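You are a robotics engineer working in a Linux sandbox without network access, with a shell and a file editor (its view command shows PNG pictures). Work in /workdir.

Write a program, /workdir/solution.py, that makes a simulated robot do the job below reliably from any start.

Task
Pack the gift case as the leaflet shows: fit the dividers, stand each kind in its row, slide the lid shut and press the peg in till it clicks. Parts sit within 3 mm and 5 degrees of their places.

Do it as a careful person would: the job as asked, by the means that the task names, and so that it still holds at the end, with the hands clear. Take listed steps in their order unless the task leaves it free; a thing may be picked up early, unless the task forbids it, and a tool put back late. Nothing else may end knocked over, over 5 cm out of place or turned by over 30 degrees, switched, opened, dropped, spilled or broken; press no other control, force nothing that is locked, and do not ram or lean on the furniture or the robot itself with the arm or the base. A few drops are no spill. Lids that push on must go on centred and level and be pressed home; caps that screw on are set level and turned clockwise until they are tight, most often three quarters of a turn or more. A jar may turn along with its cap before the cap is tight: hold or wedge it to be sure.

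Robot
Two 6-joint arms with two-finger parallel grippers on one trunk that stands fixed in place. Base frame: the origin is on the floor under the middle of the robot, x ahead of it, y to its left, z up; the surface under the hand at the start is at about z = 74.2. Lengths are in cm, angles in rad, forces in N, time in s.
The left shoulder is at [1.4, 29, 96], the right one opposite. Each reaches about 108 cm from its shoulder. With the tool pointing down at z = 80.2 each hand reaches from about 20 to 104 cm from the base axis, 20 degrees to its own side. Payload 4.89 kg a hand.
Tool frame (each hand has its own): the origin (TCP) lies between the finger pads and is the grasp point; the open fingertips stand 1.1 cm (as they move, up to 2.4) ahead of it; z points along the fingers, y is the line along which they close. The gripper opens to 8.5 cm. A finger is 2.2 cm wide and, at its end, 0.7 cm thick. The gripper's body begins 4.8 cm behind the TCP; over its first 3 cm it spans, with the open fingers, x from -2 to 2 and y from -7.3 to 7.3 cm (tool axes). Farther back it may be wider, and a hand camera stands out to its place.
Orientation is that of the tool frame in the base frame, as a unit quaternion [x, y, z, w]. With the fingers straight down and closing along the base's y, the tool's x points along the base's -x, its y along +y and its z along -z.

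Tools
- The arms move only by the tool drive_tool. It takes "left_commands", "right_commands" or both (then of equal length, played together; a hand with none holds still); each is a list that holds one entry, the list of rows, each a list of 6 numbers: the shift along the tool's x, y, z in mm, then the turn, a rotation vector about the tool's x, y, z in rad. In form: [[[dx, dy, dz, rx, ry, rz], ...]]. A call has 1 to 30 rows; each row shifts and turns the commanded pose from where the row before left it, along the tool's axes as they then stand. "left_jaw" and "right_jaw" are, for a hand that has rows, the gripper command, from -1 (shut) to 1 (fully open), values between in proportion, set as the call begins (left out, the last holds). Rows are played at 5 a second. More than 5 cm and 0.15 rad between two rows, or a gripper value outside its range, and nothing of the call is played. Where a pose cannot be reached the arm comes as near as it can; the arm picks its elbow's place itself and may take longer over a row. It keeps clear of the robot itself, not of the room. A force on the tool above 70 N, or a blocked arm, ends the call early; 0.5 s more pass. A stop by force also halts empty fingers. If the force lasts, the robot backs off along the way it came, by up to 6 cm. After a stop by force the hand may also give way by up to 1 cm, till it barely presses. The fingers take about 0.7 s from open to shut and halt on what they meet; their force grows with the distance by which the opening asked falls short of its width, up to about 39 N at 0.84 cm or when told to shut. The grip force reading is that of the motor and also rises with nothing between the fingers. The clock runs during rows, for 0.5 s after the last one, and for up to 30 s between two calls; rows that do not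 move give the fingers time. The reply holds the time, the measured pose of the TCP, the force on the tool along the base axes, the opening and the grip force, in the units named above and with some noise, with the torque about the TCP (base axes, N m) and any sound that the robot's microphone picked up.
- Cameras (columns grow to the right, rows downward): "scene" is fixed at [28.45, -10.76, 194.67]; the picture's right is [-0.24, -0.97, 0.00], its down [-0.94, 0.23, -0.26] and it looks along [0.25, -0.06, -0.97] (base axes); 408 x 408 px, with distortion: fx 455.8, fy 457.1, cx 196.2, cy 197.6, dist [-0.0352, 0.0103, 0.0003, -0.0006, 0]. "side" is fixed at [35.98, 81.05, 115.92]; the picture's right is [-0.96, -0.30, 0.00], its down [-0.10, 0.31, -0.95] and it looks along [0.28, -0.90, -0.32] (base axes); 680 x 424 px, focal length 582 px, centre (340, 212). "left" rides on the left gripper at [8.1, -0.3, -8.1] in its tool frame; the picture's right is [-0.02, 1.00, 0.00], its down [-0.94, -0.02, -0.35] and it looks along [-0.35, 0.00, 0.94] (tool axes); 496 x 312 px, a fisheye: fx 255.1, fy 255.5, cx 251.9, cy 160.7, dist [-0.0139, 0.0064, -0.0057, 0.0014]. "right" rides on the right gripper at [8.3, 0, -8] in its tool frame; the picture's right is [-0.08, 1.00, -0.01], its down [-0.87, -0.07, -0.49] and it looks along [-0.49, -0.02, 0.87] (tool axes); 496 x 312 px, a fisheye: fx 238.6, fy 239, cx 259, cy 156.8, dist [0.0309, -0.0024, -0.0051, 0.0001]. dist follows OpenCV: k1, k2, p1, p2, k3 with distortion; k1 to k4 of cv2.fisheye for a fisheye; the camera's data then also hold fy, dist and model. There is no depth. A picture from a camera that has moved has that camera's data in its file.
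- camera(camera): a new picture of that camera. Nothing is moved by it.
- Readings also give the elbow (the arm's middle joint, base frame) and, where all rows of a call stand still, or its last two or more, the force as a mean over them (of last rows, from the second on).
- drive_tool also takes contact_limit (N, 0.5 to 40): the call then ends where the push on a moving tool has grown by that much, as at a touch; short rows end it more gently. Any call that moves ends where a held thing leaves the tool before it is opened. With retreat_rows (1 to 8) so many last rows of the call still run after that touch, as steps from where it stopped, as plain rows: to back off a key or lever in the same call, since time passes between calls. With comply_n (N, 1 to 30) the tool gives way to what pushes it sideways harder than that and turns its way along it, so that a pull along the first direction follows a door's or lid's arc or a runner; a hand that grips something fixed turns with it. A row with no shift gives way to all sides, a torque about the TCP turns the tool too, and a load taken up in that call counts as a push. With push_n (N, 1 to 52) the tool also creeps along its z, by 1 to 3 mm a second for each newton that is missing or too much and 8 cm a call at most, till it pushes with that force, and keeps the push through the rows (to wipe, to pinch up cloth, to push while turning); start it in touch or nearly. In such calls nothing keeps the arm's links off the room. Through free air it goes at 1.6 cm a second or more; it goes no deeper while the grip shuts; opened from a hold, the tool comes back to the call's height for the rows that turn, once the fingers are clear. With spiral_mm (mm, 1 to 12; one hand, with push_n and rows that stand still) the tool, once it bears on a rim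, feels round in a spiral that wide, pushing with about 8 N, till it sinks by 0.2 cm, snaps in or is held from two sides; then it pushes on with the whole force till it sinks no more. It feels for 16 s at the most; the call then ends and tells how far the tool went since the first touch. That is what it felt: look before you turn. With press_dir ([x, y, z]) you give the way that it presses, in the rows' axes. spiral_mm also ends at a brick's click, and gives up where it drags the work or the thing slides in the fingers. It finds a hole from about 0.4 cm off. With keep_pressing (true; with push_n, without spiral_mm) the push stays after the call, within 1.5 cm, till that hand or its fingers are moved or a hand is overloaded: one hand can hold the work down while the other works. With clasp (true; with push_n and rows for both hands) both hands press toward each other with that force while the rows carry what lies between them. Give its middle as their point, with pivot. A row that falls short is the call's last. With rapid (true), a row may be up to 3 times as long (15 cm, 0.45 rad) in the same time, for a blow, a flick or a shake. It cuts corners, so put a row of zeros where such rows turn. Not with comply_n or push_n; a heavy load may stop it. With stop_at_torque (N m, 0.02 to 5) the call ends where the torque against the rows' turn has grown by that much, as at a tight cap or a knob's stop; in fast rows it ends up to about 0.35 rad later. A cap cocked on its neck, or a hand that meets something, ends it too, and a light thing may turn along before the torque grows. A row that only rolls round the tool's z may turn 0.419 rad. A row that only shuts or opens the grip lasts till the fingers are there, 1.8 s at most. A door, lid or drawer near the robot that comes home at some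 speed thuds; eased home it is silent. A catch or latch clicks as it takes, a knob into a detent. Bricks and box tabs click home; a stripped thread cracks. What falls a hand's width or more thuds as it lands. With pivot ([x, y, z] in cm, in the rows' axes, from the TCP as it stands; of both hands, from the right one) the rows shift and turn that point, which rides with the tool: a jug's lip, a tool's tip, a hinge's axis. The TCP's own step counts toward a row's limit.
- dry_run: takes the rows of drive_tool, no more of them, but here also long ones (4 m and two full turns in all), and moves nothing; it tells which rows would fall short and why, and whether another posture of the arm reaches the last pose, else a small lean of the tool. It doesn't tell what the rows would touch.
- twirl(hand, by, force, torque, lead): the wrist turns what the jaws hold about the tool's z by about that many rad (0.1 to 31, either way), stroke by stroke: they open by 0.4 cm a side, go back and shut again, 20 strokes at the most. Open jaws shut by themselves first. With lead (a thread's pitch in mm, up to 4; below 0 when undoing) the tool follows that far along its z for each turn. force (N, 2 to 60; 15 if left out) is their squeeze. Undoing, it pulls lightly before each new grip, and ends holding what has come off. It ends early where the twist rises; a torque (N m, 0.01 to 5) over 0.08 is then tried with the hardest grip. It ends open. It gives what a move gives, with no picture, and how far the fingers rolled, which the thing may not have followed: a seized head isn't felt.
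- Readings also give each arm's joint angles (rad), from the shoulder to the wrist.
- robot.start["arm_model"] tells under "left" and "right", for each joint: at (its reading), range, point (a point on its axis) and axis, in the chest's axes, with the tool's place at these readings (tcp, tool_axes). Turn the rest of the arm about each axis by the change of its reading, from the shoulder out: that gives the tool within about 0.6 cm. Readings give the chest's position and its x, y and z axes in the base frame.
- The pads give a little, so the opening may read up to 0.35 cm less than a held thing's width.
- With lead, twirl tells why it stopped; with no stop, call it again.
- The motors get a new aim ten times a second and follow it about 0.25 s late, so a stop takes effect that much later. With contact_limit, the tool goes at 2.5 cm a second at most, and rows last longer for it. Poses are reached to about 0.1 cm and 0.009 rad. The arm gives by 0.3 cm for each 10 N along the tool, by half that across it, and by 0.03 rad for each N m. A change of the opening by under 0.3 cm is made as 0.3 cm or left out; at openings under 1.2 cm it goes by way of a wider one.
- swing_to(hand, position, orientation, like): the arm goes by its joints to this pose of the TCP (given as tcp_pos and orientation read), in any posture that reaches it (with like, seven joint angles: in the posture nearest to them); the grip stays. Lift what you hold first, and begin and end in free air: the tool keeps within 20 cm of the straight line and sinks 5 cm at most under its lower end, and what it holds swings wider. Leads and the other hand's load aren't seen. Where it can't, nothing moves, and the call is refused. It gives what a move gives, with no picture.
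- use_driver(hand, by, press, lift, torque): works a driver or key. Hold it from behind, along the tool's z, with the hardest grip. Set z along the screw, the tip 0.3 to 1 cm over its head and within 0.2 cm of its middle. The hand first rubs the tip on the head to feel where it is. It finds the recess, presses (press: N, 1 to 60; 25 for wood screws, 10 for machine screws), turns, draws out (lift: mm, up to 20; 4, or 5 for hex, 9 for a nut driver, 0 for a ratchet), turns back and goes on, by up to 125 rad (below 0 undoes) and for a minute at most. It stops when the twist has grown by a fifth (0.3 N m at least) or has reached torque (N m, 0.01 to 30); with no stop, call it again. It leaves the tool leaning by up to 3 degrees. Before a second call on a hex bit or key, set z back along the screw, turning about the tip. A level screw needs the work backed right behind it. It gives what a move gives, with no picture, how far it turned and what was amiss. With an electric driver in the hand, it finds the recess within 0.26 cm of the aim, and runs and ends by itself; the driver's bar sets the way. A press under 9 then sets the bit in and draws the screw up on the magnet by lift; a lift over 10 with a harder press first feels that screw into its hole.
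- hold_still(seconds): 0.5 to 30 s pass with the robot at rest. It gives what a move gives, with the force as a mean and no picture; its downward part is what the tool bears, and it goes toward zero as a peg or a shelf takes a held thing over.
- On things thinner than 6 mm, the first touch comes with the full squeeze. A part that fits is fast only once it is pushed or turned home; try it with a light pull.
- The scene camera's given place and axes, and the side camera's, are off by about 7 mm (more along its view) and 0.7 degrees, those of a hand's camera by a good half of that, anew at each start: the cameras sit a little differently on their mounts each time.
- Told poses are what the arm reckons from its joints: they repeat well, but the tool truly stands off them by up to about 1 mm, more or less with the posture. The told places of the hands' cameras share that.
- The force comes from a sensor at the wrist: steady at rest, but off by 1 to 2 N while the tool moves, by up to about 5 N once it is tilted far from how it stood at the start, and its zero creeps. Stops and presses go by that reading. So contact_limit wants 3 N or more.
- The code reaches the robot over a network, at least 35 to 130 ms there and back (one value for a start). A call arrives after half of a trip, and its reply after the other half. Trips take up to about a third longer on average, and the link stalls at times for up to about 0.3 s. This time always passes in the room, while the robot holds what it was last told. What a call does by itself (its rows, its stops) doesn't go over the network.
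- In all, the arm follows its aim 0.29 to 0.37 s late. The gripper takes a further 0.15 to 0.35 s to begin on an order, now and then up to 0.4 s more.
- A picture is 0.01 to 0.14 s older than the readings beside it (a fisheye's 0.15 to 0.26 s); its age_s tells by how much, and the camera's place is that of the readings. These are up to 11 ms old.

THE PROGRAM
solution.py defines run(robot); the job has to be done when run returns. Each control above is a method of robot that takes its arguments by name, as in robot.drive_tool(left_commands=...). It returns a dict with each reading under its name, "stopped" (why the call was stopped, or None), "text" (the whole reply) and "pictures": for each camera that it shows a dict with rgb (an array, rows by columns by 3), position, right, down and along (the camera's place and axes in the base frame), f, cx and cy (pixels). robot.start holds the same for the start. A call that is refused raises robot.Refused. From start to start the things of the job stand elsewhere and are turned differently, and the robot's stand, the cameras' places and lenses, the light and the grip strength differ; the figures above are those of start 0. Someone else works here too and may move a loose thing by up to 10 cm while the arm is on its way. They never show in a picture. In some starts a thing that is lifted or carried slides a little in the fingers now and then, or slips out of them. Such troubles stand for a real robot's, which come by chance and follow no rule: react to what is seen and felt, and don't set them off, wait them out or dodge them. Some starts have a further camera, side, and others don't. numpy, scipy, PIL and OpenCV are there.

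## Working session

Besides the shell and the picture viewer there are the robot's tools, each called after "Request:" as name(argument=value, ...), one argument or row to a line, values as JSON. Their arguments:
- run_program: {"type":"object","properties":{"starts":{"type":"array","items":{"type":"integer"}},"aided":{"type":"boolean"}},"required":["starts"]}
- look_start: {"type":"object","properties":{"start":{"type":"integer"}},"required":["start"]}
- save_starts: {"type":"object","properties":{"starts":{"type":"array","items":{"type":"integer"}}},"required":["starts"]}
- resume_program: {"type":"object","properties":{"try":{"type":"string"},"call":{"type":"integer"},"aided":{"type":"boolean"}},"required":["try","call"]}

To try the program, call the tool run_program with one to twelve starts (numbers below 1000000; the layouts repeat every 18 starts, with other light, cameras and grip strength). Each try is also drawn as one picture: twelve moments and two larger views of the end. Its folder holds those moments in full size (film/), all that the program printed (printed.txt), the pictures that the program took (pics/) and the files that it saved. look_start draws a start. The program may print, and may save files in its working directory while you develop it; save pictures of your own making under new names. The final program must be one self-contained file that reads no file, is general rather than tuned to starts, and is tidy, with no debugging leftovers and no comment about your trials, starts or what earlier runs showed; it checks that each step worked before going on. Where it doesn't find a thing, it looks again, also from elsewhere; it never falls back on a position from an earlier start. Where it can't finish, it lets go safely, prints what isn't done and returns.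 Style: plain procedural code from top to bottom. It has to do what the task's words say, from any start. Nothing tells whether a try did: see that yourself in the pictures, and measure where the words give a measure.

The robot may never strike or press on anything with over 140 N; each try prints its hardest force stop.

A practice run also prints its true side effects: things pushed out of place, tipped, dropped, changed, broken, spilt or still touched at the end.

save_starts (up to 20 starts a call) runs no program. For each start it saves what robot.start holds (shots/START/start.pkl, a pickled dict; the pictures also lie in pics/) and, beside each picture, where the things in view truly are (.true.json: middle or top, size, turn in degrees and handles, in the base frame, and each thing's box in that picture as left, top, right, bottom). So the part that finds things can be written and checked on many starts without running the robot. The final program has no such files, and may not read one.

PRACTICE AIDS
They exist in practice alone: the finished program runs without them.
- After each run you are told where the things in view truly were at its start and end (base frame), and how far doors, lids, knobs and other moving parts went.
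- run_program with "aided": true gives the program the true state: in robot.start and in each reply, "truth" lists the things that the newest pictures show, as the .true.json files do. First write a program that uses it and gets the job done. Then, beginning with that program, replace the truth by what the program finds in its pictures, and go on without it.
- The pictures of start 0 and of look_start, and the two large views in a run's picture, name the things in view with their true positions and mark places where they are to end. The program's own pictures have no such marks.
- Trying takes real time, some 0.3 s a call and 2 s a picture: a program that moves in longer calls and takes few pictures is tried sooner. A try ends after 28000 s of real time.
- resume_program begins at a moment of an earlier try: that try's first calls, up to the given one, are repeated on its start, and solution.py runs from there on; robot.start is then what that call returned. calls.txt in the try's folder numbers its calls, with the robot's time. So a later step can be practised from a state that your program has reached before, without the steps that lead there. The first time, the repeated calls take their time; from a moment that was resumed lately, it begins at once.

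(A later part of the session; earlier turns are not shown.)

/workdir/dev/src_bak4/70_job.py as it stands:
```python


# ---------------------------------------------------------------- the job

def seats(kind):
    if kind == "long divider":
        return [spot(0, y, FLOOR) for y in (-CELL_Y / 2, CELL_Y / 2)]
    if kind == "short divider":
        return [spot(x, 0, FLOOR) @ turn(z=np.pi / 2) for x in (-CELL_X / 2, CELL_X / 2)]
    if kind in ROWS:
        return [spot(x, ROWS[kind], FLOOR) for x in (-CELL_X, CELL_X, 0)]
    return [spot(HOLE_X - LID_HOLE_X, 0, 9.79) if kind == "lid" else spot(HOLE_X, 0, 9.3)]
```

```bash
cd /workdir && cat dev/src/40_plan.py
```

```text
# ---------------------------------------------------------------- planning

ORDER = ("long divider", "short divider", "bottle", "jar", "tin", "lid", "peg")
APPROACH = 3.3
LID_TRAVEL = 23.6


def crowding(points, margins, things, least=0.1):
    """A cost for each set of points that grows as they near the things or the table, and is infinite on touch."""
    points = points.astype(np.float32)
    gaps = [(points[..., 2] - margins).min(1) - now.table + 0.1]
    for thing in things:
        corners = points_of(thing.pose, thing.shape.points)
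        low, high = corners.min(0) - 2.5, corners.max(0) + 2.5
        which, index = np.nonzero(points[..., 2] < high[2] + margins)
        near, spare = points[which, index], margins[index]
        close = ((near[:, :2] > low[:2] - spare[:, None]) & (near[:, :2] < high[:2] + spare[:, None])).all(1)
        if close.any():
            for solid, gap in zip(thing.shape.solids, distances(thing, near[close])):
                gaps.append(np.full(len(points), 9.0))
                np.minimum.at(gaps[-1], which[close], gap - spare[close] - solid.margin)
    return np.where(np.min(gaps, 0) > least, (2.5 * ramp(np.array(gaps), 1.2, 0) ** 3).sum(0), np.inf)


def hand_crowding(hand, poses, width, things, load=(), **limit):
    """The crowding of gripper, wrist and forearm, and of any points that ride with the tool."""
    form, arm = gripper_shape(round(float(width), 1)), posture(hand, poses)
    carried = np.vstack([form.points, np.reshape(load, (-1, 3))])
    joints = np.stack([arm.wrist, arm.knuckle, arm.forearm_end, (2 * arm.forearm_end + arm.elbow) / 3], 1)
    return crowding(np.concatenate([points_of(poses, carried / now.scale), joints], 1),
                    np.r_[form.margins, np.zeros(len(load)), np.full(4, 7.0)], things, **limit)


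def grips_for(kind):
    """Ways to hold a kind of thing: the tool's pose on it, the width there, and how awkward that is."""
    grips = []

    def add(top, width, depth, pitches, offsets=(0,), awkward=0.0):
        for pitch, offset in grid(sorted({*pitches, *np.negative(pitches)}), offsets):
            pad = top @ shift(z=1.1 * (np.cos(pitch) + 0.7 * np.sin(abs(pitch))) - depth * now.scale) @ turn(y=pitch)
            grips.append((pad @ FINGERS_DOWN @ shift(offset, 0, 1.1 - tip_ahead(width * now.scale)), width * now.scale,
                          awkward + abs(pitch) + pitch ** 2 + 1.5 * offset ** 2))

    if kind in ROWS:
        radius, top = TURNED[kind][-1][2:]
        for depth, awkward in {"bottle": [(1.5, 0)], "jar": [(1.25, 0)], "tin": [(1.9, 0), (1.5, 0.2), (1.2, 0.6)]}[kind]:
            add(spot(z=top), 2 * radius, depth, (0, 0.14), (-0.65, -0.35, 0, 0.35, 0.65), awkward)
            add(spot(z=top), 2 * radius, depth, (0.3, 0.55, 0.8), awkward=awkward)
    elif kind in DIVIDER_END:
        add(spot(-1.0, 0, DIVIDER_TOP), 0.3, 2.4, (0, 0.2, 0.4))
    elif kind == "lid":
        for yaw in (0, np.pi):
            add(spot(z=HANDLE_TOP) @ turn(z=yaw), 2.0, 1.8, (0, 0.25, 0.5, 0.75))
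            if 2 * HANDLE_X * now.scale < FULL_OPENING - 0.4:
                add(spot(z=HANDLE_TOP) @ turn(z=yaw + np.pi / 2), 2 * HANDLE_X, 1.7, (0.3, 0.55, 0.8), awkward=2.0)
    elif kind == "case":
        for yaw in (0, np.pi):
            add(spot((CLOSED_END - INNER_X) / 2, 0, RIM) @ turn(z=yaw + np.pi / 2), 1.17, 3.2, (0, 0.3, 0.6))
            for y in (-1, 1):
                add(spot(0, y * (INNER_Y + OUTER_Y) / 2, RIM) @ turn(z=yaw), 1.17, 3.2, (0, 0.3, 0.6))
    elif kind == "rack":
        for x, y, yaw in grid([-COMB_X, COMB_X], [-3.45, 0, 3.45], [-np.pi / 2, np.pi / 2]):
            add(spot(x, y, COMB_TOP) @ turn(z=yaw), 1.6, 0.95, (0, 0.25, 0.5))
    else:
        # Only a corner of the pads can reach the head of a peg that lies on the table.
        beyond, width = 0.9 * now.scale - 0.2, 1.8 * now.scale
        for pitch, yaw in [(0.55, np.pi), (0.7, np.pi), (0.87, 0), (1.02, 0)]:
            corner = shift(-beyond, 0, 2.85 * now.scale - beyond / np.tan(2 * pitch)) @ turn(y=pitch)
            grips.append((corner @ shift(1.1) @ turn(z=yaw) @ FINGERS_DOWN @ shift(z=-tip_ahead(width)), width, 0.0))
        # These grips only serve to move it to a better place.
        for yaw in (0, np.pi):
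            add(spot(0.9, 0, 2.7) @ turn(y=np.pi / 2) @ turn(z=yaw), 1.8, 1.6, (0, 0.4))
            add(spot(0.9, 0, 1.817) @ turn(y=np.pi / 2) @ turn(z=yaw + np.pi / 2), 3.633, 1.6, (0,), awkward=1.0)
    return [np.array(column) for column in zip(*grips)]


def spins_of(kind):
    """The turns about a thing's own axis that leave it as it was."""
    count = 72 if kind in TURNED else 2 if kind in DIVIDER_END else 1
    return np.array([turn(z=angle) for angle in np.arange(count) * 2 * np.pi / count])


def efforts(hand, way, holds, widths, slack, things):
    """What it costs to follow a thing along a way with each hold (grips by spins), the jaws open by slack."""
    tools = way[:, None, None] @ holds
    arm = posture(hand, tools)
    spare, roll = arm.spare.min(0), abs(arm.roll).max(0)
    turning = abs(arm.yaw[0] - posture(hand, now.aim[hand]).yaw)
    cost = 1.5 / (1 + abs(spare)) + 0.05 * roll ** 2 + 0.12 * turning + 2 * ramp(roll, 2.6, 3.0)
    cost[(spare < 0.4) | (abs(tools[0, ..., 2, 1]) > 0.05) | (tools[0, ..., 2, 2] > -0.45)] = np.inf
    for stage in tools[way[:, 2, 3] < way[0, 2, 3] + 1]:
        for width in np.unique(widths):
            chosen = np.isfinite(cost) & (widths == width)[:, None]
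            wide = min(width + slack, FULL_OPENING)
            if chosen.any():
                cost[chosen] += hand_crowding(hand, stage[chosen] @ shift(z=tip_ahead(width) - tip_ahead(wide)), wide, things)
    return cost


def in_case(pose):
    x, y, z = apply(inverse(now.case.pose), pose[:3, 3]) / now.scale
    return z > SILL - 2 or abs(x) < INNER_X and abs(y) < INNER_Y


def way_out(thing, pose):
    """The poses that a thing passes as it leaves this one, or, read backward, as it gets there."""
    if thing.kind in ("case", "rack"):
        motion = np.r_[(thing.pose - pose)[:2, 3], wrap(heading(thing.pose) - heading(pose))]
        count = 2 + int(length(motion * [0.5, 0.5, 8]))
        return nudged(pose, shift(*pose[:3, 3]), ON_TABLE, np.linspace(0 * motion, motion, count))
    if not in_case(pose) or thing.kind == "peg":
        return np.array([pose, shift(z=APPROACH) @ pose])
    if thing.kind == "lid":
        return np.array([pose, pose @ spot(LID_TRAVEL / 2), pose @ spot(LID_TRAVEL), pose @ spot(LID_TRAVEL, 0, 3)])
    return np.array([pose, at_height(pose, now.table + RIM * now.scale + 2)])


def hands_at(thing, pose):
    """The hands that can take a thing from this pose, or put it there."""
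    grips, widths, _ = grips_for(thing.kind)
    holds = spins_of(thing.kind) @ grips[:, None]
    return [hand for hand in HANDS if np.isfinite(efforts(hand, way_out(thing, pose), holds, widths, 0.4, others(thing))).any()]


def best_plan(thing, goal, start=None, hands=HANDS):
    """The easiest way for one hand to take a thing to a goal in one grip, or None."""
    start = thing.pose if start is None else start
    grips, widths, awkward = grips_for(thing.kind)
    holds = spins_of(thing.kind) @ grips[:, None]
    around, slacks, plans = others(thing), (2.4, 1.4, 0.7, 0.4), []
    riding = riders(thing)
    for hand in hands:
        picks = np.array([efforts(hand, way_out(thing, start), holds, widths, slack, around) + 0.8 / slack for slack in slacks])
        if np.isfinite(picks).any():
            places = efforts(hand, way_out(thing, goal), holds, widths, 0.4, [other for other in around if other not in riding])
            costs = awkward + picks.min((0, 2)) + places.min(1)
            grip = np.argmin(costs)
            slack, spin = np.unravel_index(np.argmin(picks[:, grip]), picks[:, grip].shape)
            plans.append(SimpleNamespace(cost=costs[grip], hand=hand, width=widths[grip],
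                                         wide=min(widths[grip] + slacks[slack], FULL_OPENING),
                                         hold=holds[grip, spin], final_hold=holds[grip, np.argmin(places[grip])]))
    return min((plan for plan in plans if np.isfinite(plan.cost)), key=lambda plan: plan.cost, default=None)


def riders(thing):
    """The things that go along when this one is moved."""
    if thing.kind == "rack":
        return [other for other in now.things if other.kind in DIVIDER_END and not other.packed]
    return [other for other in now.things if other.packed and thing is now.case]


def note_moved(thing, pose):
    for other in riders(thing):
        other.pose = pose @ inverse(thing.pose) @ other.pose
    thing.pose = pose


def resting_pose(kind, lying=False):
    """How a kind of thing rests on a surface through the origin."""
    if kind == "peg" or lying:
        return spot(z=max(section[0] for section in TURNED[kind])) @ turn(y=np.pi / 2) @ spot(*-SHAPES[kind].middle)
    return np.eye(4)


def floor_room(thing, poses, things):
    """How much room a thing has to the given things and to the table's edge in each of many poses."""
    cells = grid(np.arange(0, 140, 0.5), np.arange(-100, 100, 0.5), [now.table + 0.5]).reshape(280, 400, 3)
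    room = np.float32(np.minimum(room_at(cells, things), inside_table(cells)))
    low, high = thing.shape.points.min(0), thing.shape.points.max(0)
    footprint = thing.shape.points[::3] if thing.kind in TURNED else grid(*np.linspace(low[:2], high[:2], 12).T, [0])
    return sample(room, 2 * points_of(poses, footprint)[..., 1::-1] + [200, 0]).min(-1)


def free_places(thing, keep_clear=()):
    """Poses on the bare table with room for a thing, the handiest for both arms first."""
    yaws = [0] if thing.kind in ROWS else np.arange(0, 6.2, np.pi / 6)
    poses = nudged(shift(z=now.table) @ resting_pose(thing.kind), np.eye(4), ON_TABLE,
                   grid(np.arange(35, 100, 2.5), np.arange(-70, 70, 2.5), yaws))
    room = floor_room(thing, poses, others(thing) + list(keep_clear))
    reach = np.max([length(poses[:, :2, 3] - now.shoulder[hand][:2]) for hand in HANDS], 0)
    cost = np.maximum(reach, 80) + 0.15 * length(poses[:, :3, 3] - thing.pose[:3, 3]) - 3 * np.minimum(room, 5)
    return poses[room > 1.5][np.argsort(cost[room > 1.5])]


def drag_places(thing):
    """Poses to which the case or the rack can be dragged, those that take the least work first."""
    steps = np.arange(-20, 21, 2.5)
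    motions = grid(steps, steps, np.linspace(-1.8, 1.8, 19) if thing is now.case else [0])
    ways = np.array([nudged(thing.pose, shift(*thing.pose[:3, 3]), ON_TABLE, part * motions) for part in np.linspace(0, 1, 7)])
    fixed = [other for other in others(thing) if other.kind not in TURNED and other not in riders(thing)]
    room = floor_room(thing, ways, fixed)
    free = (room[1:] > np.minimum(room[0], 1.2)).all(0)
    work = length(motions * [1, 1, 12])
    for other in now.things:
        if other.kind in TURNED and not other.packed:
            work[free] += 8 * (floor_room(thing, ways[1:, free], [other]).min(0) < 1)
    return ways[-1, free][np.argsort(work[free])]


def seats(kind):
    """The places of a kind of thing in the case."""
    if kind == "long divider":
        return [spot(0, y, FLOOR) for y in (-CELL_Y / 2, CELL_Y / 2)]
    if kind == "short divider":
        return [spot(x, 0, FLOOR) @ turn(z=np.pi / 2) for x in (-CELL_X / 2, CELL_X / 2)]
    if kind in ROWS:
        return [spot(x, ROWS[kind], FLOOR) for x in (-CELL_X, CELL_X, 0)]
    return [spot(HOLE_X - LID_HOLE_X, 0, GROOVE) if kind == "lid" else spot(HOLE_X, 0, PEG_SET)]


def nearest_hand(point):
    return min(HANDS, key=lambda hand: length(point - now.shoulder[hand]))


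def hands_near(point):
    return [hand for hand in HANDS if hand == nearest_hand(point) or length(point - now.shoulder[hand]) < 90]


def workable(pose):
    """Whether everything that is still to be packed can get to its seat, with the case standing at this pose."""
    case, things, tall = now.case, now.things, all_of("leaflet") + all_of("clutter")
    # Dividers and lid are hard to pass from one hand to the other.
    sources = {"lid": all_of("lid"), **dict.fromkeys(DIVIDER_END, all_of("rack"))}
    parts = [new_thing(kind, pose @ seat) for kind in ORDER for seat in seats(kind)]
    now.case, lid = new_thing("case", pose), parts[-2]
    possible = room_at(points_of(way_out(lid, lid.pose), lid.shape.points), tall).min() > 1
    for index in sorted(range(sum(thing.packed for thing in things), len(parts)), key=lambda k: (parts[k].kind in ROWS, -k)):
        part, now.things = parts[index], [now.case, *tall, *parts[:index]]
        possible = possible and any(all(hand in hands_near(middle_of(source)) for source in sources.get(part.kind, []))
                                    for hand in hands_at(part, part.pose))
    now.case, now.things = case, things
    return possible


# ---------------------------------------------------------------- getting about

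def parking_place(hand):
    return shift(34, 36 * SIDE[hand], now.table + 40) @ FINGERS_DOWN


def travel(hand, goal, width=None):
    """Up, across over everything and down to the goal; the last part feels its way."""
    held = now.held if now.held and now.held.hand == hand else None
    load = points_of(held.pose, held.thing.shape.points) if held else np.zeros((0, 3))
    things = others(held.thing if held else None)
    wide = max(opening(hand), width or 0)
    carried = np.vstack([gripper_shape(round(min(opening(hand), wide if width is None else width), 1)).points, load])
    safe = now.table + RIM * now.scale + (3.5 if held else 2.2)

    def raised(pose, more=0.0, nearer=0.0):
        inward = nearer * unit((now.shoulder[hand] - pose[:3, 3])[:2])
        return within_reach(hand, shift(*inward, max(0, safe + more - apply(pose, carried)[:, 2].min())) @ pose)

    start, routes = now.aim[hand], []
    for more, nearer in [(0, 0), (2, 0), (2, 6), (4, 14), (9, 22)]:
        route = [raised(start), raised(start, more, nearer), raised(goal, more, nearer), raised(goal)]
        poses = np.array([pose for a, b in zip(route, route[1:]) for pose in between(hand, a, b, 4.5)])
        cost = np.minimum(hand_crowding(hand, poses, min(wide, FULL_OPENING), things, load), 20)
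        routes.append((cost.sum() + 100 * (~reaches(hand, poses, 0.15)).sum() + 0.1 * (more + nearer), route))
    route = min(routes, key=lambda route: route[0])[1]
    stopped = move(hand, route[0]) or move(hand, *route[1:], width=width) or move(hand, goal, step=1.0, contact_limit=7)
    if stopped:
        raise Trouble("the %s hand was stopped on its way: %s" % (hand, stopped))


def park(*hands):
    for hand in hands:
        if length((now.aim[hand] - parking_place(hand))[:3, 3]) > 3:
            travel(hand, parking_place(hand))


def look_at(hand, point, distance, yaw=None, lean=0.0, aside=0.0, back=2.0):
    """A picture of a point from an empty hand that stands a distance off it, or None if it can't stand there.

    The yaw counts from the direction in which the arm reaches out; left out, it stays about as it is.
    """
    out = point - now.shoulder[hand]
    bearing = np.arctan2(out[1], out[0])
    if yaw is None:
        yaw = np.clip(wrap(heading(now.aim[hand] @ FINGERS_DOWN) - bearing), -2.2, 2.2)
    pose = shift(*point) @ turn(z=bearing) @ turn(y=-lean) @ turn(z=yaw) @ FINGERS_DOWN
    pose = within_reach(hand, pose @ shift(back, aside, -distance), point)
    if not reaches(hand, pose) or np.isinf(hand_crowding(hand, pose[None], FULL_OPENING, now.things, least=1.0)):
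        return None
    park(OTHER[hand])
    travel(hand, pose, FULL_OPENING)
    return take(hand)


def free_hands(point):
    """The hands that hold nothing, the one that is nearer to a point first."""
    return sorted((hand for hand in HANDS if not (now.held and now.held.hand == hand)),
                  key=lambda hand: length(now.aim[hand][:3, 3] - point))
```

```bash
cd /workdir && cat dev/src/50_find.py dev/src/55_locate.py
```

```text
# ---------------------------------------------------------------- finding things

# How many there are of each kind, and the score from which a sighting counts.
WANTED = {"lid": (1, 2.6), "leaflet": (1, 2.0), "rack": (1, 0.8),
          "bottle": (3, 1.95), "jar": (3, 2.0), "tin": (3, 2.0), "peg": (1, 2.45)}


def all_of(kind):
    return [thing for thing in now.things if thing.kind == kind]


def loose(kind):
    return [thing for thing in all_of(kind) if not thing.packed]


def sightings(view, kind, near=None, lying=False):
    """Candidates for a kind of thing on the free parts of the table, or only of those near a point."""
    size = SHAPES[kind].size
    step = 1.3 if size > 8 else 0.5
    places = grid(np.arange(15, 135, step), np.arange(-110, 90, step), [now.table])
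    places = places[inside_table(places) > -4] if near is None else places[length((places - near)[:, :2]) < 14]
    places = places[room_at(places, now.things) > 0.2]
    rest = resting_pose(kind, lying)
    yaws = {"leaflet": np.arange(-1.3, 1.3, 0.12), "rack": np.arange(0, 3.1, np.pi / 18)}.get(kind, np.arange(0, 6.2, np.pi / 18))
    yaws = yaws if kind not in TURNED else yaws[::2] if tilt_of(rest) else [0]
    return search(view, kind, places, [turn(z=yaw) @ rest for yaw in yaws], 1.2 * step + 0.2, 12 if near is None else 5)


def map_table(view):
    """Finds the table's outline. Returns a plan of cells and which of them show something other than bare table."""
    cells = grid(np.arange(5, 165, 0.5), np.arange(-130, 110, 0.5), [now.table]).reshape(320, 480, 3)
    pixels, eye = project(view, cells), camera_pose(view)[:3, 3]
    seen, rays = in_picture(view, pixels), unit(cells - eye)
    for hand in HANDS:
        arm = posture(hand, tool(hand))
        for point in outline([tool(hand)[:3, 3], arm.wrist, arm.knuckle, arm.forearm_end, arm.elbow], False, 6)[:, :3]:
            seen &= (rays @ (point - eye)) ** 2 < length(point - eye) ** 2 - 10 ** 2
    bare = cv2.medianBlur(np.uint8(sample(view.tints["table"], pixels) > 0.6), 5)
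    _, labels, stats, _ = cv2.connectedComponentsWithStats(cv2.morphologyEx(bare * seen, cv2.MORPH_OPEN, np.ones((5, 5))))
    top = (labels > 0) & (stats[labels, cv2.CC_STAT_AREA] > 400) & np.isin(labels, labels[length(cells - now.case.pose[:3, 3]) < 28])
    now.table_edges = ConvexHull(cells[top][:, :2]).equations
    return cells, seen & (bare == 0) & (sample(view.tints["shade"], pixels) < 0.5) & (inside_table(cells) > 1)


def note_clutter(view, cells, covered):
    """Whatever else stands on the table is an obstacle, taken to be a little taller than it is wide."""
    odd = np.uint8(covered & (sample(unexplained(view), project(view, cells)) > 0))
    count, labels = cv2.connectedComponents(cv2.morphologyEx(odd, cv2.MORPH_OPEN, np.ones((3, 3))))
    for label in range(1, count):
        blob = cells[labels == label]
        width = 0.5 * np.sqrt(len(blob))
        if room_at(blob, now.things).max() > 2.5 and 2 < width < 18:
            middle, size, angle = cv2.minAreaRect(np.float32(blob[:, :2]))
            corners = cv2.boxPoints(((0, 0), np.add(size, 0.5) / now.scale, angle))
            form = shape([loft(*[np.c_[corners, np.full(4, z)] for z in (0, 1.2 * width)], 0.02 * width ** 2)])
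            now.things.append(new_thing("clutter", shift(*middle, now.table), form))


def admit(candidates):
    """Takes in the good sightings of things that are still missing."""
    for thing in sorted(candidates, key=lambda thing: -thing.score):
        count, needed = WANTED[thing.kind]
        if thing.score > needed and len(all_of(thing.kind)) < count and room_at(middle_of(thing), now.things) > 0.8:
            now.things.append(thing)
            if thing.kind == "rack":
                now.things += [new_thing("long divider", thing.pose @ spot(0, y, RACK_FLOOR)) for y in RACK_SLOTS]


def missing():
    return [kind for kind in WANTED if len(all_of(kind)) < WANTED[kind][0]]


def survey():
    """Takes stock of the table with the scene camera, both arms out of the way."""
    park(*HANDS)
    view = take("scene")
    now.things = [thing for thing in now.things
                  if thing.packed or thing.kind in ("case", "rack", *DIVIDER_END) or now.held and now.held.thing is thing]
    cells, covered = map_table(view)
    for kinds in (["lid"], ["leaflet"], ["rack"], ROWS, ["peg"]):
        admit([thing for kind in kinds if kind in missing() for thing in sightings(view, kind)
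               if sum(ghost.kind == kind and length(middle_of(ghost) - middle_of(thing)) < 1.5 for ghost in now.ruled_out) < 2])
    note_clutter(view, cells, covered)


def find_case():
    """The case as the scene camera shows it, not yet sure of its size or of which end is open."""
    park(*HANDS)
    view, places = take("scene"), grid(np.arange(35, 125, 1.5), np.arange(-90, 70, 1.5), [now.table])
    attitudes, found = [turn(z=yaw) for yaw in np.arange(0, 3.1, np.pi / 18)], []
    for now.scale in (0.94, 1.0, 1.06):
        found += [(thing, now.scale) for thing in search(view, "case", places, attitudes, 2.1, 8)]
    if not found:
        raise Trouble("the case is not to be seen")
    now.case, now.scale = max(found, key=lambda pair: pair[0].score)
    now.things = [now.case]


def traced(view, pose, doubt=2.4):
    """A stand-in for the case that is fitted freely to one picture."""
    stand_in = new_thing("case", pose)
    match(view, stand_in, doubt, axes=STANDING)
    stand_in.score = match(view, stand_in, 2.4, axes=STANDING) + fit([view], stand_in, axes=range(6), spans=(4, 2.5, 1.5))
    return stand_in


def upright(pose):
    return shift(*pose[:3, 3]) @ turn(z=heading(pose))


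def calibrate():
    """Looks at the case from many sides: that gives its pose and size, and how each camera sits on its mount."""
    case = now.case
    top = points_of(case.pose, [0, 0, RIM])[0]
    stands = [(19, 0, 0, 0), (17, 0, 0, -12), (17, 0, 0, 12), (13, 1.4, -0.2, 0), (16, 0, 0.6, 0), (9, 0, 0, 0), (13, -1.4, -0.2, 0)]
    views = [view for hand in HANDS for stand in stands if (view := look_at(hand, top, *stand))]
    if len(views) < 4:
        raise Trouble("the case is out of reach")
    ways_round = [[traced(view, case.pose @ turn(z=quarter * np.pi / 2), 4.5) for view in views[::len(views) // 3 + 1]]
                  for quarter in range(4)]
    likeliest = max(ways_round, key=lambda stand_ins: sum(stand_in.score for stand_in in stand_ins))
    case.pose = upright(max(likeliest, key=lambda stand_in: stand_in.score).pose)
    solve([edge_hits(view, traced(view, case.pose), 1.5) for view in views], case, case.pose, STANDING, 4, HANDS, True)
    case.score = fit(views, case, axes=STANDING, spans=(4, 2.5, 1.5), cameras=HANDS, sizing=True)
    if case.score < 0.55:
        raise Trouble("the pictures of the case don't agree")
    # Each arm reckons its place a little differently: that bias is taken out of its readings.
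    for hand in HANDS:
        own, stand_in = [view for view in views if view.camera == hand], new_thing("case", case.pose)
        if len(own) > 3:
            fit(own, stand_in, axes=STANDING, cameras=[hand])
            now.bias[hand] = now.bias[hand] + (stand_in.pose - case.pose)[:3, 3]
            now.aim[hand] = tool(hand)
    now.table = case.pose[2, 3]
    park(*HANDS)
    view, stand_in = take("scene"), new_thing("case", case.pose)
    match(view, stand_in, 3.5)
    solve([edge_hits(view, stand_in, 2)], case, case.pose, (), 1, ["scene"])
    now.things = [case]


def guises(thing):
    """What a thing may turn out to be at a closer look: kinds and poses."""
    if thing.packed or thing.kind in DIVIDER_END:
        return [(thing.kind, thing.pose)]
    if thing.kind in ROWS and tilt_of(thing.pose) < 0.1:
        return [(kind, thing.pose) for kind in ROWS]
    about = shift(*middle_of(thing))
    return [(thing.kind, about @ turn(z=yaw) @ inverse(about) @ thing.pose) for yaw in (0, np.pi)]


def find_ends(view, divider):
    """Follows a divider's top edge to both ends: they tell its kind and its middle. Returns how clear the edge is."""
    along = np.arange(-280, 281) * 0.05
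    points = points_of(divider.pose, grid(along, [-0.4, 0, 0.4], [DIVIDER_TOP]))
    colours = sample(cv2.GaussianBlur(view.rgb, (0, 0), 0.7), project(view, points)).reshape(-1, 3, 3)
    ridge = length(np.diff(colours - 0.7 * colours.mean(-1, keepdims=True), axis=1)).mean(1)
    evidence = np.minimum(ridge / np.median(ridge[abs(abs(along) - 8) < 1] + 1e-6), 0.75) - 0.375
    evidence *= visible(view, points[1::3], others(divider))
    total, divider.kind, middle = max((evidence[abs(along - middle) < end].sum(), kind, middle)
                                      for kind, end in DIVIDER_END.items() for middle in along[abs(along) < 3])
    divider.shape, divider.pose = SHAPES[divider.kind], divider.pose @ spot(middle)
    return total / (0.375 * (abs(along) < DIVIDER_END[divider.kind]).sum())


def locate(view, thing, doubt=1.2):
    """Measures a thing in a hand's picture. Returns whether it is about where it was thought to be."""
    trials = [(1.7 - 0.7 * thing.packed - 0.5 * (thing.kind in DIVIDER_END), thing.kind, thing.pose)]
    for kind, pose in guises(thing):
        thing.kind, thing.shape, thing.pose = kind, SHAPES[kind], pose
        freedom = (pose, (1, 5)) if kind in DIVIDER_END else ()
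        score = match(view, thing, doubt, *freedom) + fit([view], thing, *freedom)
        trials.append((score, kind, thing.pose))
    best = max(trials, key=lambda trial: trial[0])
    thing.score, thing.kind, thing.pose = best
    thing.shape = SHAPES[thing.kind]
    return best is not trials[0]


def locate_case(view, doubt):
    """Measures the case in a hand's picture. Returns whether it was found there."""
    stand_in = new_thing("case", now.case.pose)
    match(view, stand_in, doubt)
    now.case.score = fit([view], stand_in)
    if now.case.score > 0.5:
        note_moved(now.case, stand_in.pose)
    return now.case.score > 0.5


def look_into_case():
    """Measures the case from above; if it has gone, the scene camera finds it first. Returns the hand's picture."""
    for attempt in range(3):
        top = points_of(now.case.pose, [0, 0, RIM])[0]
        view = next((view for hand in free_hands(top) if (view := look_at(hand, top, 15 + 2 * attempt, (None, 0, 0.8)[attempt]))), None)
        if view and (locate_case(view, 0.3) or locate_case(view, 2.4)):
            return view
        park(*HANDS)
        things, now.things = now.things, []
        places = now.case.pose[:3, 3] + grid(np.arange(-15, 15), np.arange(-15, 15), [0])
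        attitudes = [turn(z=heading(now.case.pose) + yaw) for yaw in np.linspace(-0.7, 0.7, 11)]
        found = search(take("scene"), "case", places, attitudes, 1.5, 6)
        now.things = things
        if found:
            note_moved(now.case, found[0].pose)
    raise Trouble("the case can't be measured")


def look_at_dividers():
    """Finds the dividers that stand in the rack, with the hand's camera across them so that it sees their ends."""
    for rack in all_of("rack"):
        top = points_of(rack.pose, [0, 0, RACK_FLOOR + DIVIDER_TOP])[0]
        hand = nearest_hand(top)
        out = top - now.shoulder[hand]
        view = look_at(hand, top, 11, wrap(2 * (heading(rack.pose) - np.arctan2(out[1], out[0])) + np.pi) / 2, back=-1)
        if view is None:
            raise Trouble("the rack is out of reach")
        now.things = [thing for thing in now.things if thing not in riders(rack)]
        found = [new_thing("short divider", rack.pose @ spot(0, y, RACK_FLOOR)) for y in np.linspace(-8.6, 8.6, 11)]
        for divider in found:
            divider.score = locate(view, divider) and divider.score + find_ends(view, divider)
        for divider in sorted(found, key=lambda divider: -divider.score):
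            if divider.score > 1.9 and len(all_of(divider.kind)) < 2 and room_at(middle_of(divider), riders(rack)) > 2:
                now.things.append(divider)
        if sum(len(all_of(kind)) for kind in DIVIDER_END) == 4:
            offsets = np.array([inverse(rack.pose) @ divider.pose for divider in riders(rack)])
            x, y = offsets[:, :2, 3].T / now.scale
            aside = y - RACK_SLOTS[abs(y[:, None] - RACK_SLOTS).argmin(1)]
            rack.pose = rack.pose @ spot(x.mean(), aside.mean()) @ turn(z=np.mean([heading(offset) for offset in offsets]))
            return
        now.things = [thing for thing in others(rack) if thing not in riders(rack)]
    raise Trouble("the dividers are not where they were")


def hunt(kind):
    """Looks for a missing kind of thing with the hands' cameras: first where something unknown stands, then all over."""
    survey()
    sweep = grid([42, 62, 82], np.arange(-70, 71, 20), [now.table])
    for point in [thing.pose[:3, 3] for thing in all_of("clutter")] + list(sweep[inside_table(sweep) > 0]):
        view = None if loose(kind) else look_at(nearest_hand(point), point, 20, 0)
        if view:
            clutter, now.things = all_of("clutter"), [thing for thing in now.things if thing.kind != "clutter"]
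            admit([thing for lying in {False, kind in ROWS} for thing in sightings(view, kind, point, lying)])
            now.things += [thing for thing in clutter if room_at(thing.pose[:3, 3], loose(kind)) > 1.5]
    if not loose(kind):
        raise Trouble("no %s is to be found" % kind)
```

```bash
cd /workdir && cat dev/src/60_steps.py dev/src/70_job.py dev/debug.py
```

```text
# ---------------------------------------------------------------- taking and putting

def plan_for(thing, goal, hands=HANDS):
    plan = best_plan(thing, goal, hands=hands)
    if plan is None:
        raise Trouble("no hand can take the %s to its place" % thing.kind)
    return plan


def look_closely(hand, thing):
    """Measures a thing and the goods next to it from where the hand stands."""
    view, expected = take(hand), new_thing(thing.kind, thing.pose)
    for other in others(thing):
        middle = middle_of(other)
        if other.kind in ROWS and length(middle - middle_of(thing)) < 14 and visible(view, middle[None], others(other)):
            locate(view, other)
    if not locate(view, thing) or thing.kind != expected.kind:
        now.ruled_out.append(expected)
        raise Trouble("the %s is not where it was" % expected.kind)


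def close_on(thing, plan):
    """Goes down over a thing from just above it and shuts the fingers on it."""
    hand, grasp = plan.hand, thing.pose @ plan.hold
    if (move(hand, at_height(grasp, now.aim[hand][2, 3]), contact_limit=6)
            or move(hand, grasp, step=0.35, contact_limit=5)):
        if length((tool(hand) - grasp)[:3, 3]) > 0.3:
            raise Trouble("the fingers ran into something at the %s" % thing.kind)
    if abs(set_opening(hand, 0) - plan.width) > min(0.4, 0.6 * plan.width):
        set_opening(hand, plan.wide)
        raise Trouble("the fingers missed the %s" % thing.kind)


def fetch(thing, goal):
    """Picks a thing up in such a way that the hand can take it to the goal."""
    plan = plan_for(thing, goal)
    hand = plan.hand
    park(OTHER[hand])
    travel(hand, within_reach(hand, at_height(thing.pose @ plan.hold, now.table + 16)), FULL_OPENING)
    look_closely(hand, thing)
    plan = plan_for(thing, goal, [hand])
    expected = thing.pose
    travel(hand, shift(z=APPROACH) @ thing.pose @ plan.hold, plan.wide)
    look_closely(hand, thing)
    if length(rotation_of(inverse(expected) @ thing.pose)) > 0.3:
        raise Trouble("the %s has turned" % thing.kind)
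    close_on(thing, plan)
    off = inverse(tool(hand)) @ thing.pose @ plan.hold
    pose = shift(off[0, 3], 0, off[2, 3]) @ turn(y=rotation_of(off)[1]) @ inverse(plan.hold)
    now.held = SimpleNamespace(hand=hand, thing=thing, plan=plan, pose=pose, taken=pose, width=opening(hand), origin=thing.pose)
    thing.packed = False
    if move(hand, *way_out(thing, thing.pose)[1:] @ plan.hold, step=1.2):
        settle()
    check_grip()


def check_grip():
    held = now.held
    if opening(held.hand) < held.width - min(0.5, 0.5 * held.width):
        now.held = None
        now.things.remove(held.thing)
        raise Trouble("the %s has slipped out of the fingers" % held.thing.kind)


def check_load(view):
    """Finds out how the held thing sits in the fingers."""
    check_grip()
    thing, frame = now.held.thing, tool(now.held.hand)
    thing.score = match(view, thing, 1.2, frame, IN_FINGERS) + fit([view], thing, frame, IN_FINGERS)
    if thing.score > 0.9:
        now.held.pose = inverse(frame) @ thing.pose


def holding_at(pose):
    """The tool pose that has the held thing at this pose."""
    plan = now.held.plan
    return pose @ plan.final_hold @ inverse(plan.hold) @ inverse(now.held.pose)


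def lower(hand, goal):
    """Goes down to the goal and a little past it, till the hand feels a touch. Returns how far above the goal it ends."""
    if not move(hand, shift(z=1.0) @ goal, step=0.35, contact_limit=7):
        move(hand, shift(z=-0.4) @ goal, step=0.12, contact_limit=4)
    return tool(hand)[2, 3] - goal[2, 3]


def let_go(pose):
    held, now.held = now.held, None
    held.thing.pose, held.thing.packed = pose, in_case(pose)
    set_opening(held.hand, held.width + 0.5)
    move(held.hand, within_reach(held.hand, shift(z=6) @ now.aim[held.hand]), step=0.8)


def set_down(place):
    """Puts the held thing on the table or in the rack."""
    hand = now.held.hand
    park(OTHER[hand])
    travel(hand, shift(z=APPROACH) @ holding_at(place))
    check_grip()
    if lower(hand, holding_at(place)) > 2.5:
        raise Trouble("the place for the %s is taken" % now.held.thing.kind)
    let_go(place)


def put_aside():
    """Puts the held thing back where it lay, or on a free place if it came out of the case."""
    held = now.held
    held.plan.final_hold = held.plan.hold
    places = free_places(held.thing) if in_case(held.origin) and held.thing.kind not in DIVIDER_END else []
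    set_down(next((place for place in places if reaches(held.hand, holding_at(place), 3)), held.origin))


def relay(thing, goal=None, keep_clear=()):
    """Moves a thing to a free place; given a goal, to one from which a hand can take it there."""
    takers, givers = hands_at(thing, thing.pose), HANDS if goal is None else hands_at(thing, goal)
    for place in free_places(thing, keep_clear)[:1500 if takers and givers else 0]:
        if (goal is None or best_plan(thing, goal, place, givers)) and best_plan(thing, place, hands=takers):
            fetch(thing, place)
            return set_down(place)
    raise Trouble("the %s can't be brought within reach" % thing.kind)


def drag(thing, pose):
    """Slides the case or the rack over the table, after taking loose goods out of its way."""
    track = [new_thing(thing.kind, stage) for stage in way_out(thing, pose)]
    for other in others(thing):
        if other.kind in TURNED and not other.packed and floor_room(other, other.pose, track[:-1]) < 0.8:
            relay(other, keep_clear=track)
    plan = plan_for(thing, pose)
    hand, way = plan.hand, way_out(thing, pose)[::-1] @ plan.hold
    park(OTHER[hand])
    travel(hand, shift(z=APPROACH + 2) @ way[0], plan.wide)
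    close_on(thing, plan)
    move(hand, *way, step=0.4, contact_limit=30)
    note_moved(thing, at_height(upright(tool(hand) @ inverse(plan.hold)), now.table))
    set_opening(hand, plan.wide)
    move(hand, shift(z=APPROACH + 2) @ now.aim[hand], step=0.8)


def bring_to(seat):
    """Carries the held thing to where its way to a seat begins, and makes sure that the case is still there."""
    hand, thing = now.held.hand, now.held.thing
    for measured in (False, True):
        park(OTHER[hand])
        travel(hand, holding_at(way_out(thing, now.case.pose @ seat)[-1]))
        check_grip()
        if measured:
            break
        stand_in = new_thing("case", now.case.pose)
        # The lid hides the case from the hand that carries it.
        score = fit([take("scene" if thing.kind == "lid" else hand)], stand_in, axes=STANDING)
        if score > 0.4 and length((stand_in.pose - now.case.pose)[:2, 3]) < 0.3:
            break
        look_into_case()


def press_on(hand, top, most):
    """Presses on a point with shut fingers, till a click or up to a force. Returns how far above the point they end."""
    poses = np.array([within_reach(hand, shift(*top) @ turn(z=yaw) @ FINGERS_DOWN @ shift(z=-tip_ahead(0)), top)
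                      for yaw in np.arange(8) * np.pi / 4])
    cost = abs(posture(hand, poses).roll) + np.minimum(hand_crowding(hand, shift(z=1) @ poses, 0, now.things), 20)
    pose = poses[np.argmin(cost)]
    travel(hand, shift(z=2.5) @ pose, 0)
    move(hand, pose, step=0.1, contact_limit=4)
    for _ in range(25):
        last = now.clicks or tool(hand)[2, 3] < pose[2, 3] - 0.6
        move(hand, shift(z=-0.2) @ now.aim[hand], step=0.1, rest=3)
        if last or force(hand)[2] > most:
            break
    height = tool(hand)[2, 3] - pose[2, 3]
    move(hand, shift(z=5) @ now.aim[hand], step=0.8)
    return height


def put_in(seat):
    """Stands the held divider or container on its seat in the case."""
    held = now.held
    bring_to(seat)
    pose = now.case.pose @ seat
    # A thing that has swung in the fingers catches on the way down: the hand tries to undo such a swing.
    for swung in (0, 0.05, -0.05, 0.1, -0.1):
        held.pose = turn(y=swung) @ held.taken
        move(held.hand, at_height(holding_at(pose), now.aim[held.hand][2, 3]), step=0.5, contact_limit=7)
        height = lower(held.hand, holding_at(pose))
        check_grip()
        if height < 2.0:
            break
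        move(held.hand, shift(z=1.5) @ now.aim[held.hand], step=0.5)
    else:
        held.pose = held.taken
        raise Trouble("the %s does not go down" % held.thing.kind)
    let_go(pose)
    if held.thing.kind in DIVIDER_END and height > 0.25:
        press_on(held.hand, points_of(pose, [0, 0, DIVIDER_TOP])[0], 12)


def slide_lid(seat):
    """Feeds the lid's nose into the grooves and slides it to the end stop; where it catches, it tries a little aside."""
    hand = now.held.hand
    bring_to(seat)
    pose = now.case.pose @ seat
    outward = pose[:3, 0]
    for aside, lift in [(0, 0), (-0.18, 0), (0.18, 0), (0, 0.25), (0, -0.25), (-0.36, 0), (0.36, 0), (0, 0.5), (0, -0.5)]:
        check_load(take(hand))
        mouth = holding_at(pose @ spot(LID_TRAVEL, aside, lift + 0.12))
        if move(hand, mouth, step=0.5, rest=3, contact_limit=5):
            break
        idle = force(hand)
        # The push has to stay light, or the whole case would slide along.
        for x, z, step in [(21.5, lift + 0.12, 0.15), (18, lift / 2, 0.15), (9, 0, 0.4), (1, 0, 0.4)]:
            stopped = move(hand, holding_at(pose @ spot(x, aside, z)), step=step, contact_limit=5.5)
            if stopped or (force(hand) - idle) @ outward > 5:
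                break
        else:
            move(hand, holding_at(pose @ spot(-0.6, aside)), step=0.12, contact_limit=6)
            check_grip()
            return let_go(pose)
        check_grip()
        move(hand, shift(*outward * ((mouth - now.aim[hand])[:3, 3] @ outward)) @ now.aim[hand], step=0.8)
    raise Trouble("the lid does not slide")


def insert_peg(seat):
    """Sets the peg into the hole of the shut lid; where its tip lands on the rim, the hand feels round for the hole."""
    hand = now.held.hand
    bring_to(seat)
    pose = now.case.pose @ seat
    move(hand, shift(z=2) @ holding_at(pose), step=0.4, contact_limit=5)
    move(hand, holding_at(pose), step=0.1, contact_limit=4)
    for spiral in (4, 8, 0):
        if tool(hand)[2, 3] - holding_at(pose)[2, 3] < 0.45:
            check_grip()
            return let_go(pose)
        if spiral:
            drive(hand, [[0] * 6] * 3, push_n=8, spiral_mm=spiral, press_dir=(-tool(hand)[2, :3]).tolist())
            now.aim[hand] = tool(hand)
    raise Trouble("the peg does not find the hole")


# ---------------------------------------------------------------- the job

def get_bearings():
    for attempts_left in (2, 1, 0):
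        try:
            find_case()
            survey()
            calibrate()
            return survey()
        except Trouble:
            if not attempts_left:
                raise


def arrange_case():
    """Where a seat is out of reach or the lid's way is blocked, the case is moved as little as will do."""
    if now.good_stand is not None and abs(now.good_stand - now.case.pose).max() < 0.4:
        return
    if not workable(now.case.pose):
        look_into_case()
        stand = next((pose for pose in drag_places(now.case) if workable(shift(1.5) @ pose) and best_plan(now.case, pose)), None)
        if stand is not None:
            drag(now.case, stand)
            look_into_case()
            survey()
            return
    now.good_stand = now.case.pose


def choose(kind, goal):
    """The loose thing of a kind that is easiest to take to a goal; if none can be taken there, one is brought nearer."""
    for _ in range(2):
        if kind in DIVIDER_END:
            look_at_dividers()
        elif not loose(kind):
            hunt(kind)
        costs = {thing: plan.cost for thing in loose(kind) if (plan := best_plan(thing, goal))}
        if costs:
            return min(costs, key=costs.get)
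        if kind in DIVIDER_END:
            rack = all_of("rack")[0]
            place = next((pose for pose in drag_places(rack) if best_plan(rack, pose) and all(
                best_plan(divider, goal, shift(1.5) @ pose @ inverse(rack.pose) @ divider.pose) for divider in loose(kind))), None)
            if place is None:
                break
            now.rack_home = rack.pose if now.rack_home is None else now.rack_home
            drag(rack, place)
        else:
            relay(max(loose(kind), key=lambda thing: len(hands_at(thing, thing.pose))), goal)
    raise Trouble("no hand can take a %s to its place" % kind)


def miss_of(thing, seat):
    """How far a packed thing stands off its seat, seen from above."""
    view = look_into_case()
    if not locate(view, thing):
        now.things.remove(thing)
        raise Trouble("the %s is not in its place" % thing.kind)
    return length((thing.pose - now.case.pose @ seat)[:2, 3])


def lock(peg):
    """Presses the peg home."""
    top = points_of(now.case.pose, [HOLE_X, 0, PEG_HOME + TURNED["peg"][-1][-1]])[0]
    hand = nearest_hand(top)
    park(OTHER[hand])
    height = press_on(hand, top, 55)
    if height < -0.6:
        now.things.remove(peg)
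    if not now.clicks:
        raise Trouble("the peg has not clicked")


def recover(regrip):
    """Takes stock anew after a mishap."""
    if now.held:
        check_grip()
    look_into_case()
    survey()
    if now.held and regrip:
        put_aside()


def pack(kind, seat):
    """Gets one thing onto its seat and checks that it is there; after a mishap it takes stock and tries again."""
    thing, mishap, tolerance = None, None, 0.2
    for attempt in range(10):
        try:
            if mishap:
                recover(attempt % 2 == 0)
            mishap = None
            if not (thing in now.things and thing.packed or now.held):
                arrange_case()
                thing = choose(kind, now.case.pose @ seat)
            if not (kind == "peg" and thing.packed):
                if not now.held:
                    fetch(thing, now.case.pose @ seat)
                now.clicks = 0
                {"lid": slide_lid, "peg": insert_peg}.get(kind, put_in)(seat)
            if kind == "peg":
                return lock(thing)
            if miss_of(thing, seat) < tolerance:
                return
            tolerance *= 1.25
        except Trouble as trouble:
            mishap = trouble
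    raise mishap or Trouble("the %s does not sit right" % kind)


def tidy_up():
    """Lets go of what is still held, puts the rack back if it was moved, and takes the hands clear."""
    for _ in range(3):
        try:
            if now.held:
                put_aside()
            for rack in all_of("rack"):
                if now.rack_home is not None and length((rack.pose - now.rack_home)[:2, 3]) > 3.5:
                    drag(rack, now.rack_home)
            break
        except Trouble as trouble:
            print("While tidying up: %s." % trouble)
    park(*HANDS)


def run(robot):
    begin(robot)
    to_do = list(ORDER)
    try:
        get_bearings()
        while to_do:
            for seat in seats(to_do[0]):
                pack(to_do[0], seat)
            to_do.pop(0)
    except (Trouble, robot.Refused) as trouble:
        print("Stopped: %s. Not done: %s." % (trouble, ", ".join(to_do)))
    tidy_up()

# ======== development hooks (not part of the final program)
import pickle as _pk, time as _time, traceback as _tb
np.set_printoptions(precision=2, suppress=True, linewidth=170)
_L = open('log.txt', 'w'); _PICS = []; _TR = {}
def log(*a): print('%6.1f' % now.reply.get('time', 0), *[('%.2f' % x if isinstance(x, (float, np.floating)) else x) for x in a], file=_L, flush=True)
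def _state():
    return dict(scale=now.scale, table=now.table, camera_fix=dict(now.camera_fix), table_edges=getattr(now, 'table_edges', None), table_colour=now.table_colour,
                things=[(t.kind, t.pose, t.packed, t.shape if t.kind not in SHAPES else None) for t in now.things], held=now.held and now.held.thing in now.things and (now.held.hand, now.held.thing.kind, now.held.pose, now.things.index(now.held.thing)), bias=dict(now.bias))
class _R:
    def __init__(s, r): s.r = r; s.start = r.start; s.Refused = r.Refused
    def __getattr__(s, n):
        def f(**k):
            r = getattr(s.r, n)(**k)
            if n == 'camera':
                P = dict(r['pictures'][k['camera']]); P.pop('rgb')
                P.update(cam=k['camera'], last={a: b for a, b in now.reply.items() if a not in ('pictures', 'text', 'truth')}, truth=r.get('truth'), state=_state())
                _PICS.append(P); _TR['t'] = r.get('truth') or []
            else:
                if r.get('stopped'): log('   touch' if 'as much as was asked' in r['stopped'] else '   STOP ' + r['stopped'][:90], *[np.array(r[h + q]) for h in HANDS if h + '_commands' in k for q in ('_wrist_force', '_tcp_pos')])
                for key in r:
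                    if 'sound' in key or 'heard' in key: log('   SOUND', key, r[key])
            return r
        return f
def _err(t, pose=None):
    pose = t.pose if pose is None else pose
    c = points_of(pose, t.shape.middle + [.312 * (t.kind == 'case'), 0, 0])[0]
    T = [u for u in _TR.get('t', []) if t.kind in u['name'].replace('sliding', '')]
    if not T: return 'at %s' % c
    u = min(T, key=lambda u: length(c - u['centre']))
    yaw = '' if t.kind in TURNED else ' yaw %.1f' % np.degrees(wrap(2 * (heading(pose) - np.radians(u['yaw']))) / 2)
    return 'err %s%s tilt %.1f/%s' % (c - u['centre'], yaw, np.degrees(tilt_of(pose)), u['tilt'])
def _hook(name, after=None, before=None):
    if name not in globals(): return
    f = globals()[name]
    def g(*a, **k):
        if before: before(*a, **k)
        r = f(*a, **k)
        if after: after(r, *a, **k)
        return r
    globals()[name] = g
def _ti(s, *a): Exception.__init__(s, *a); log('!! TROUBLE', *a, '(pic %d)' % (len(_PICS) - 1))
Trouble.__init__ = _ti
_hook('calibrate', lambda r: log('calibrated', '%.4f' % now.scale, now.table, now.case.score, now.bias['left'], now.bias['right'], _err(now.case), *[now.camera_fix[h] * [1, 1, 1, 57, 57, 57] for h in HANDS]))
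_hook('survey', lambda r, *a, **k: log('survey pic', len(_PICS) - 1, ' '.join('%s(%.0f,%.0f|%.1f)' % (t.kind[:4], *t.pose[:2, 3], t.score or t.shape.size) for t in now.things if not t.packed), 'missing', missing()))
_hook('look_at_dividers', lambda r: log('  dividers pic', len(_PICS) - 1, *['%s %.2f %s' % (t.kind[0], t.score, _err(t)[:30]) for t in riders(all_of('rack')[0])]))
_hook('locate', lambda r, v, t, *a, **k: t in now.things and log('  locate', t.kind, v.camera, 'pic', len(_PICS) - 1, r, t.score, _err(t)))
_hook('locate_case', lambda r, v, *a, **k: log('  case', v.camera, 'pic', len(_PICS) - 1, now.case.score, _err(now.case)))
_hook('fetch', lambda r, t, *a, **k: (r := now.held.plan) and log(' fetched', t.kind, r.hand, 'cost', r.cost, 'w', r.width, opening(r.hand), 'slack', r.wide - r.width, 'hold', inverse(r.hold)[:3, 3], 'lean', tilt_of(r.hold @ FINGERS_DOWN)), lambda t, *a, **k: log('FETCH', t.kind, t.pose[:2, 3]))
_hook('check_load', lambda r, v, *a, **k: log('  load pic', len(_PICS) - 1, 'slid', (inverse(now.held.taken) @ now.held.pose)[:3, 3], rotation_of(inverse(now.held.taken) @ now.held.pose) * 57, now.held.thing.score, _err(now.held.thing), force(v.camera)))
_hook('lower', lambda r, h, *a, **k: log('  lower', r, force(h), torque(h)))
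_run = run
def run(robot):
    t0 = _time.process_time()
    try: _run(_R(robot))
    except Exception: log(_tb.format_exc()); print(_tb.format_exc()[-100:])
    log('END cpu', _time.process_time() - t0)
    _pk.dump(dict(pics=_PICS, state=_state(), start={k: v for k, v in robot.start.items() if k != 'pictures'}), open('pics.pkl', 'wb'))

_hook('miss_of', lambda r, t, s: log('PLACED', t.kind, r))
_hook('press_on', lambda r, h, *a: log('  pressed', r, now.clicks))
_hook('drag', None, lambda t, p: log('DRAG', t.kind, (p - t.pose)[:2, 3], np.degrees(wrap(heading(p) - heading(t.pose)))))
_hook('set_down', None, lambda p: log('SET DOWN', p[:2, 3]))
_hook('hunt', None, lambda k: log('HUNT', k))
_hook('bring_to', lambda r, s: log('  brought pic', len(_PICS) - 1, _err(now.held.thing)))
```

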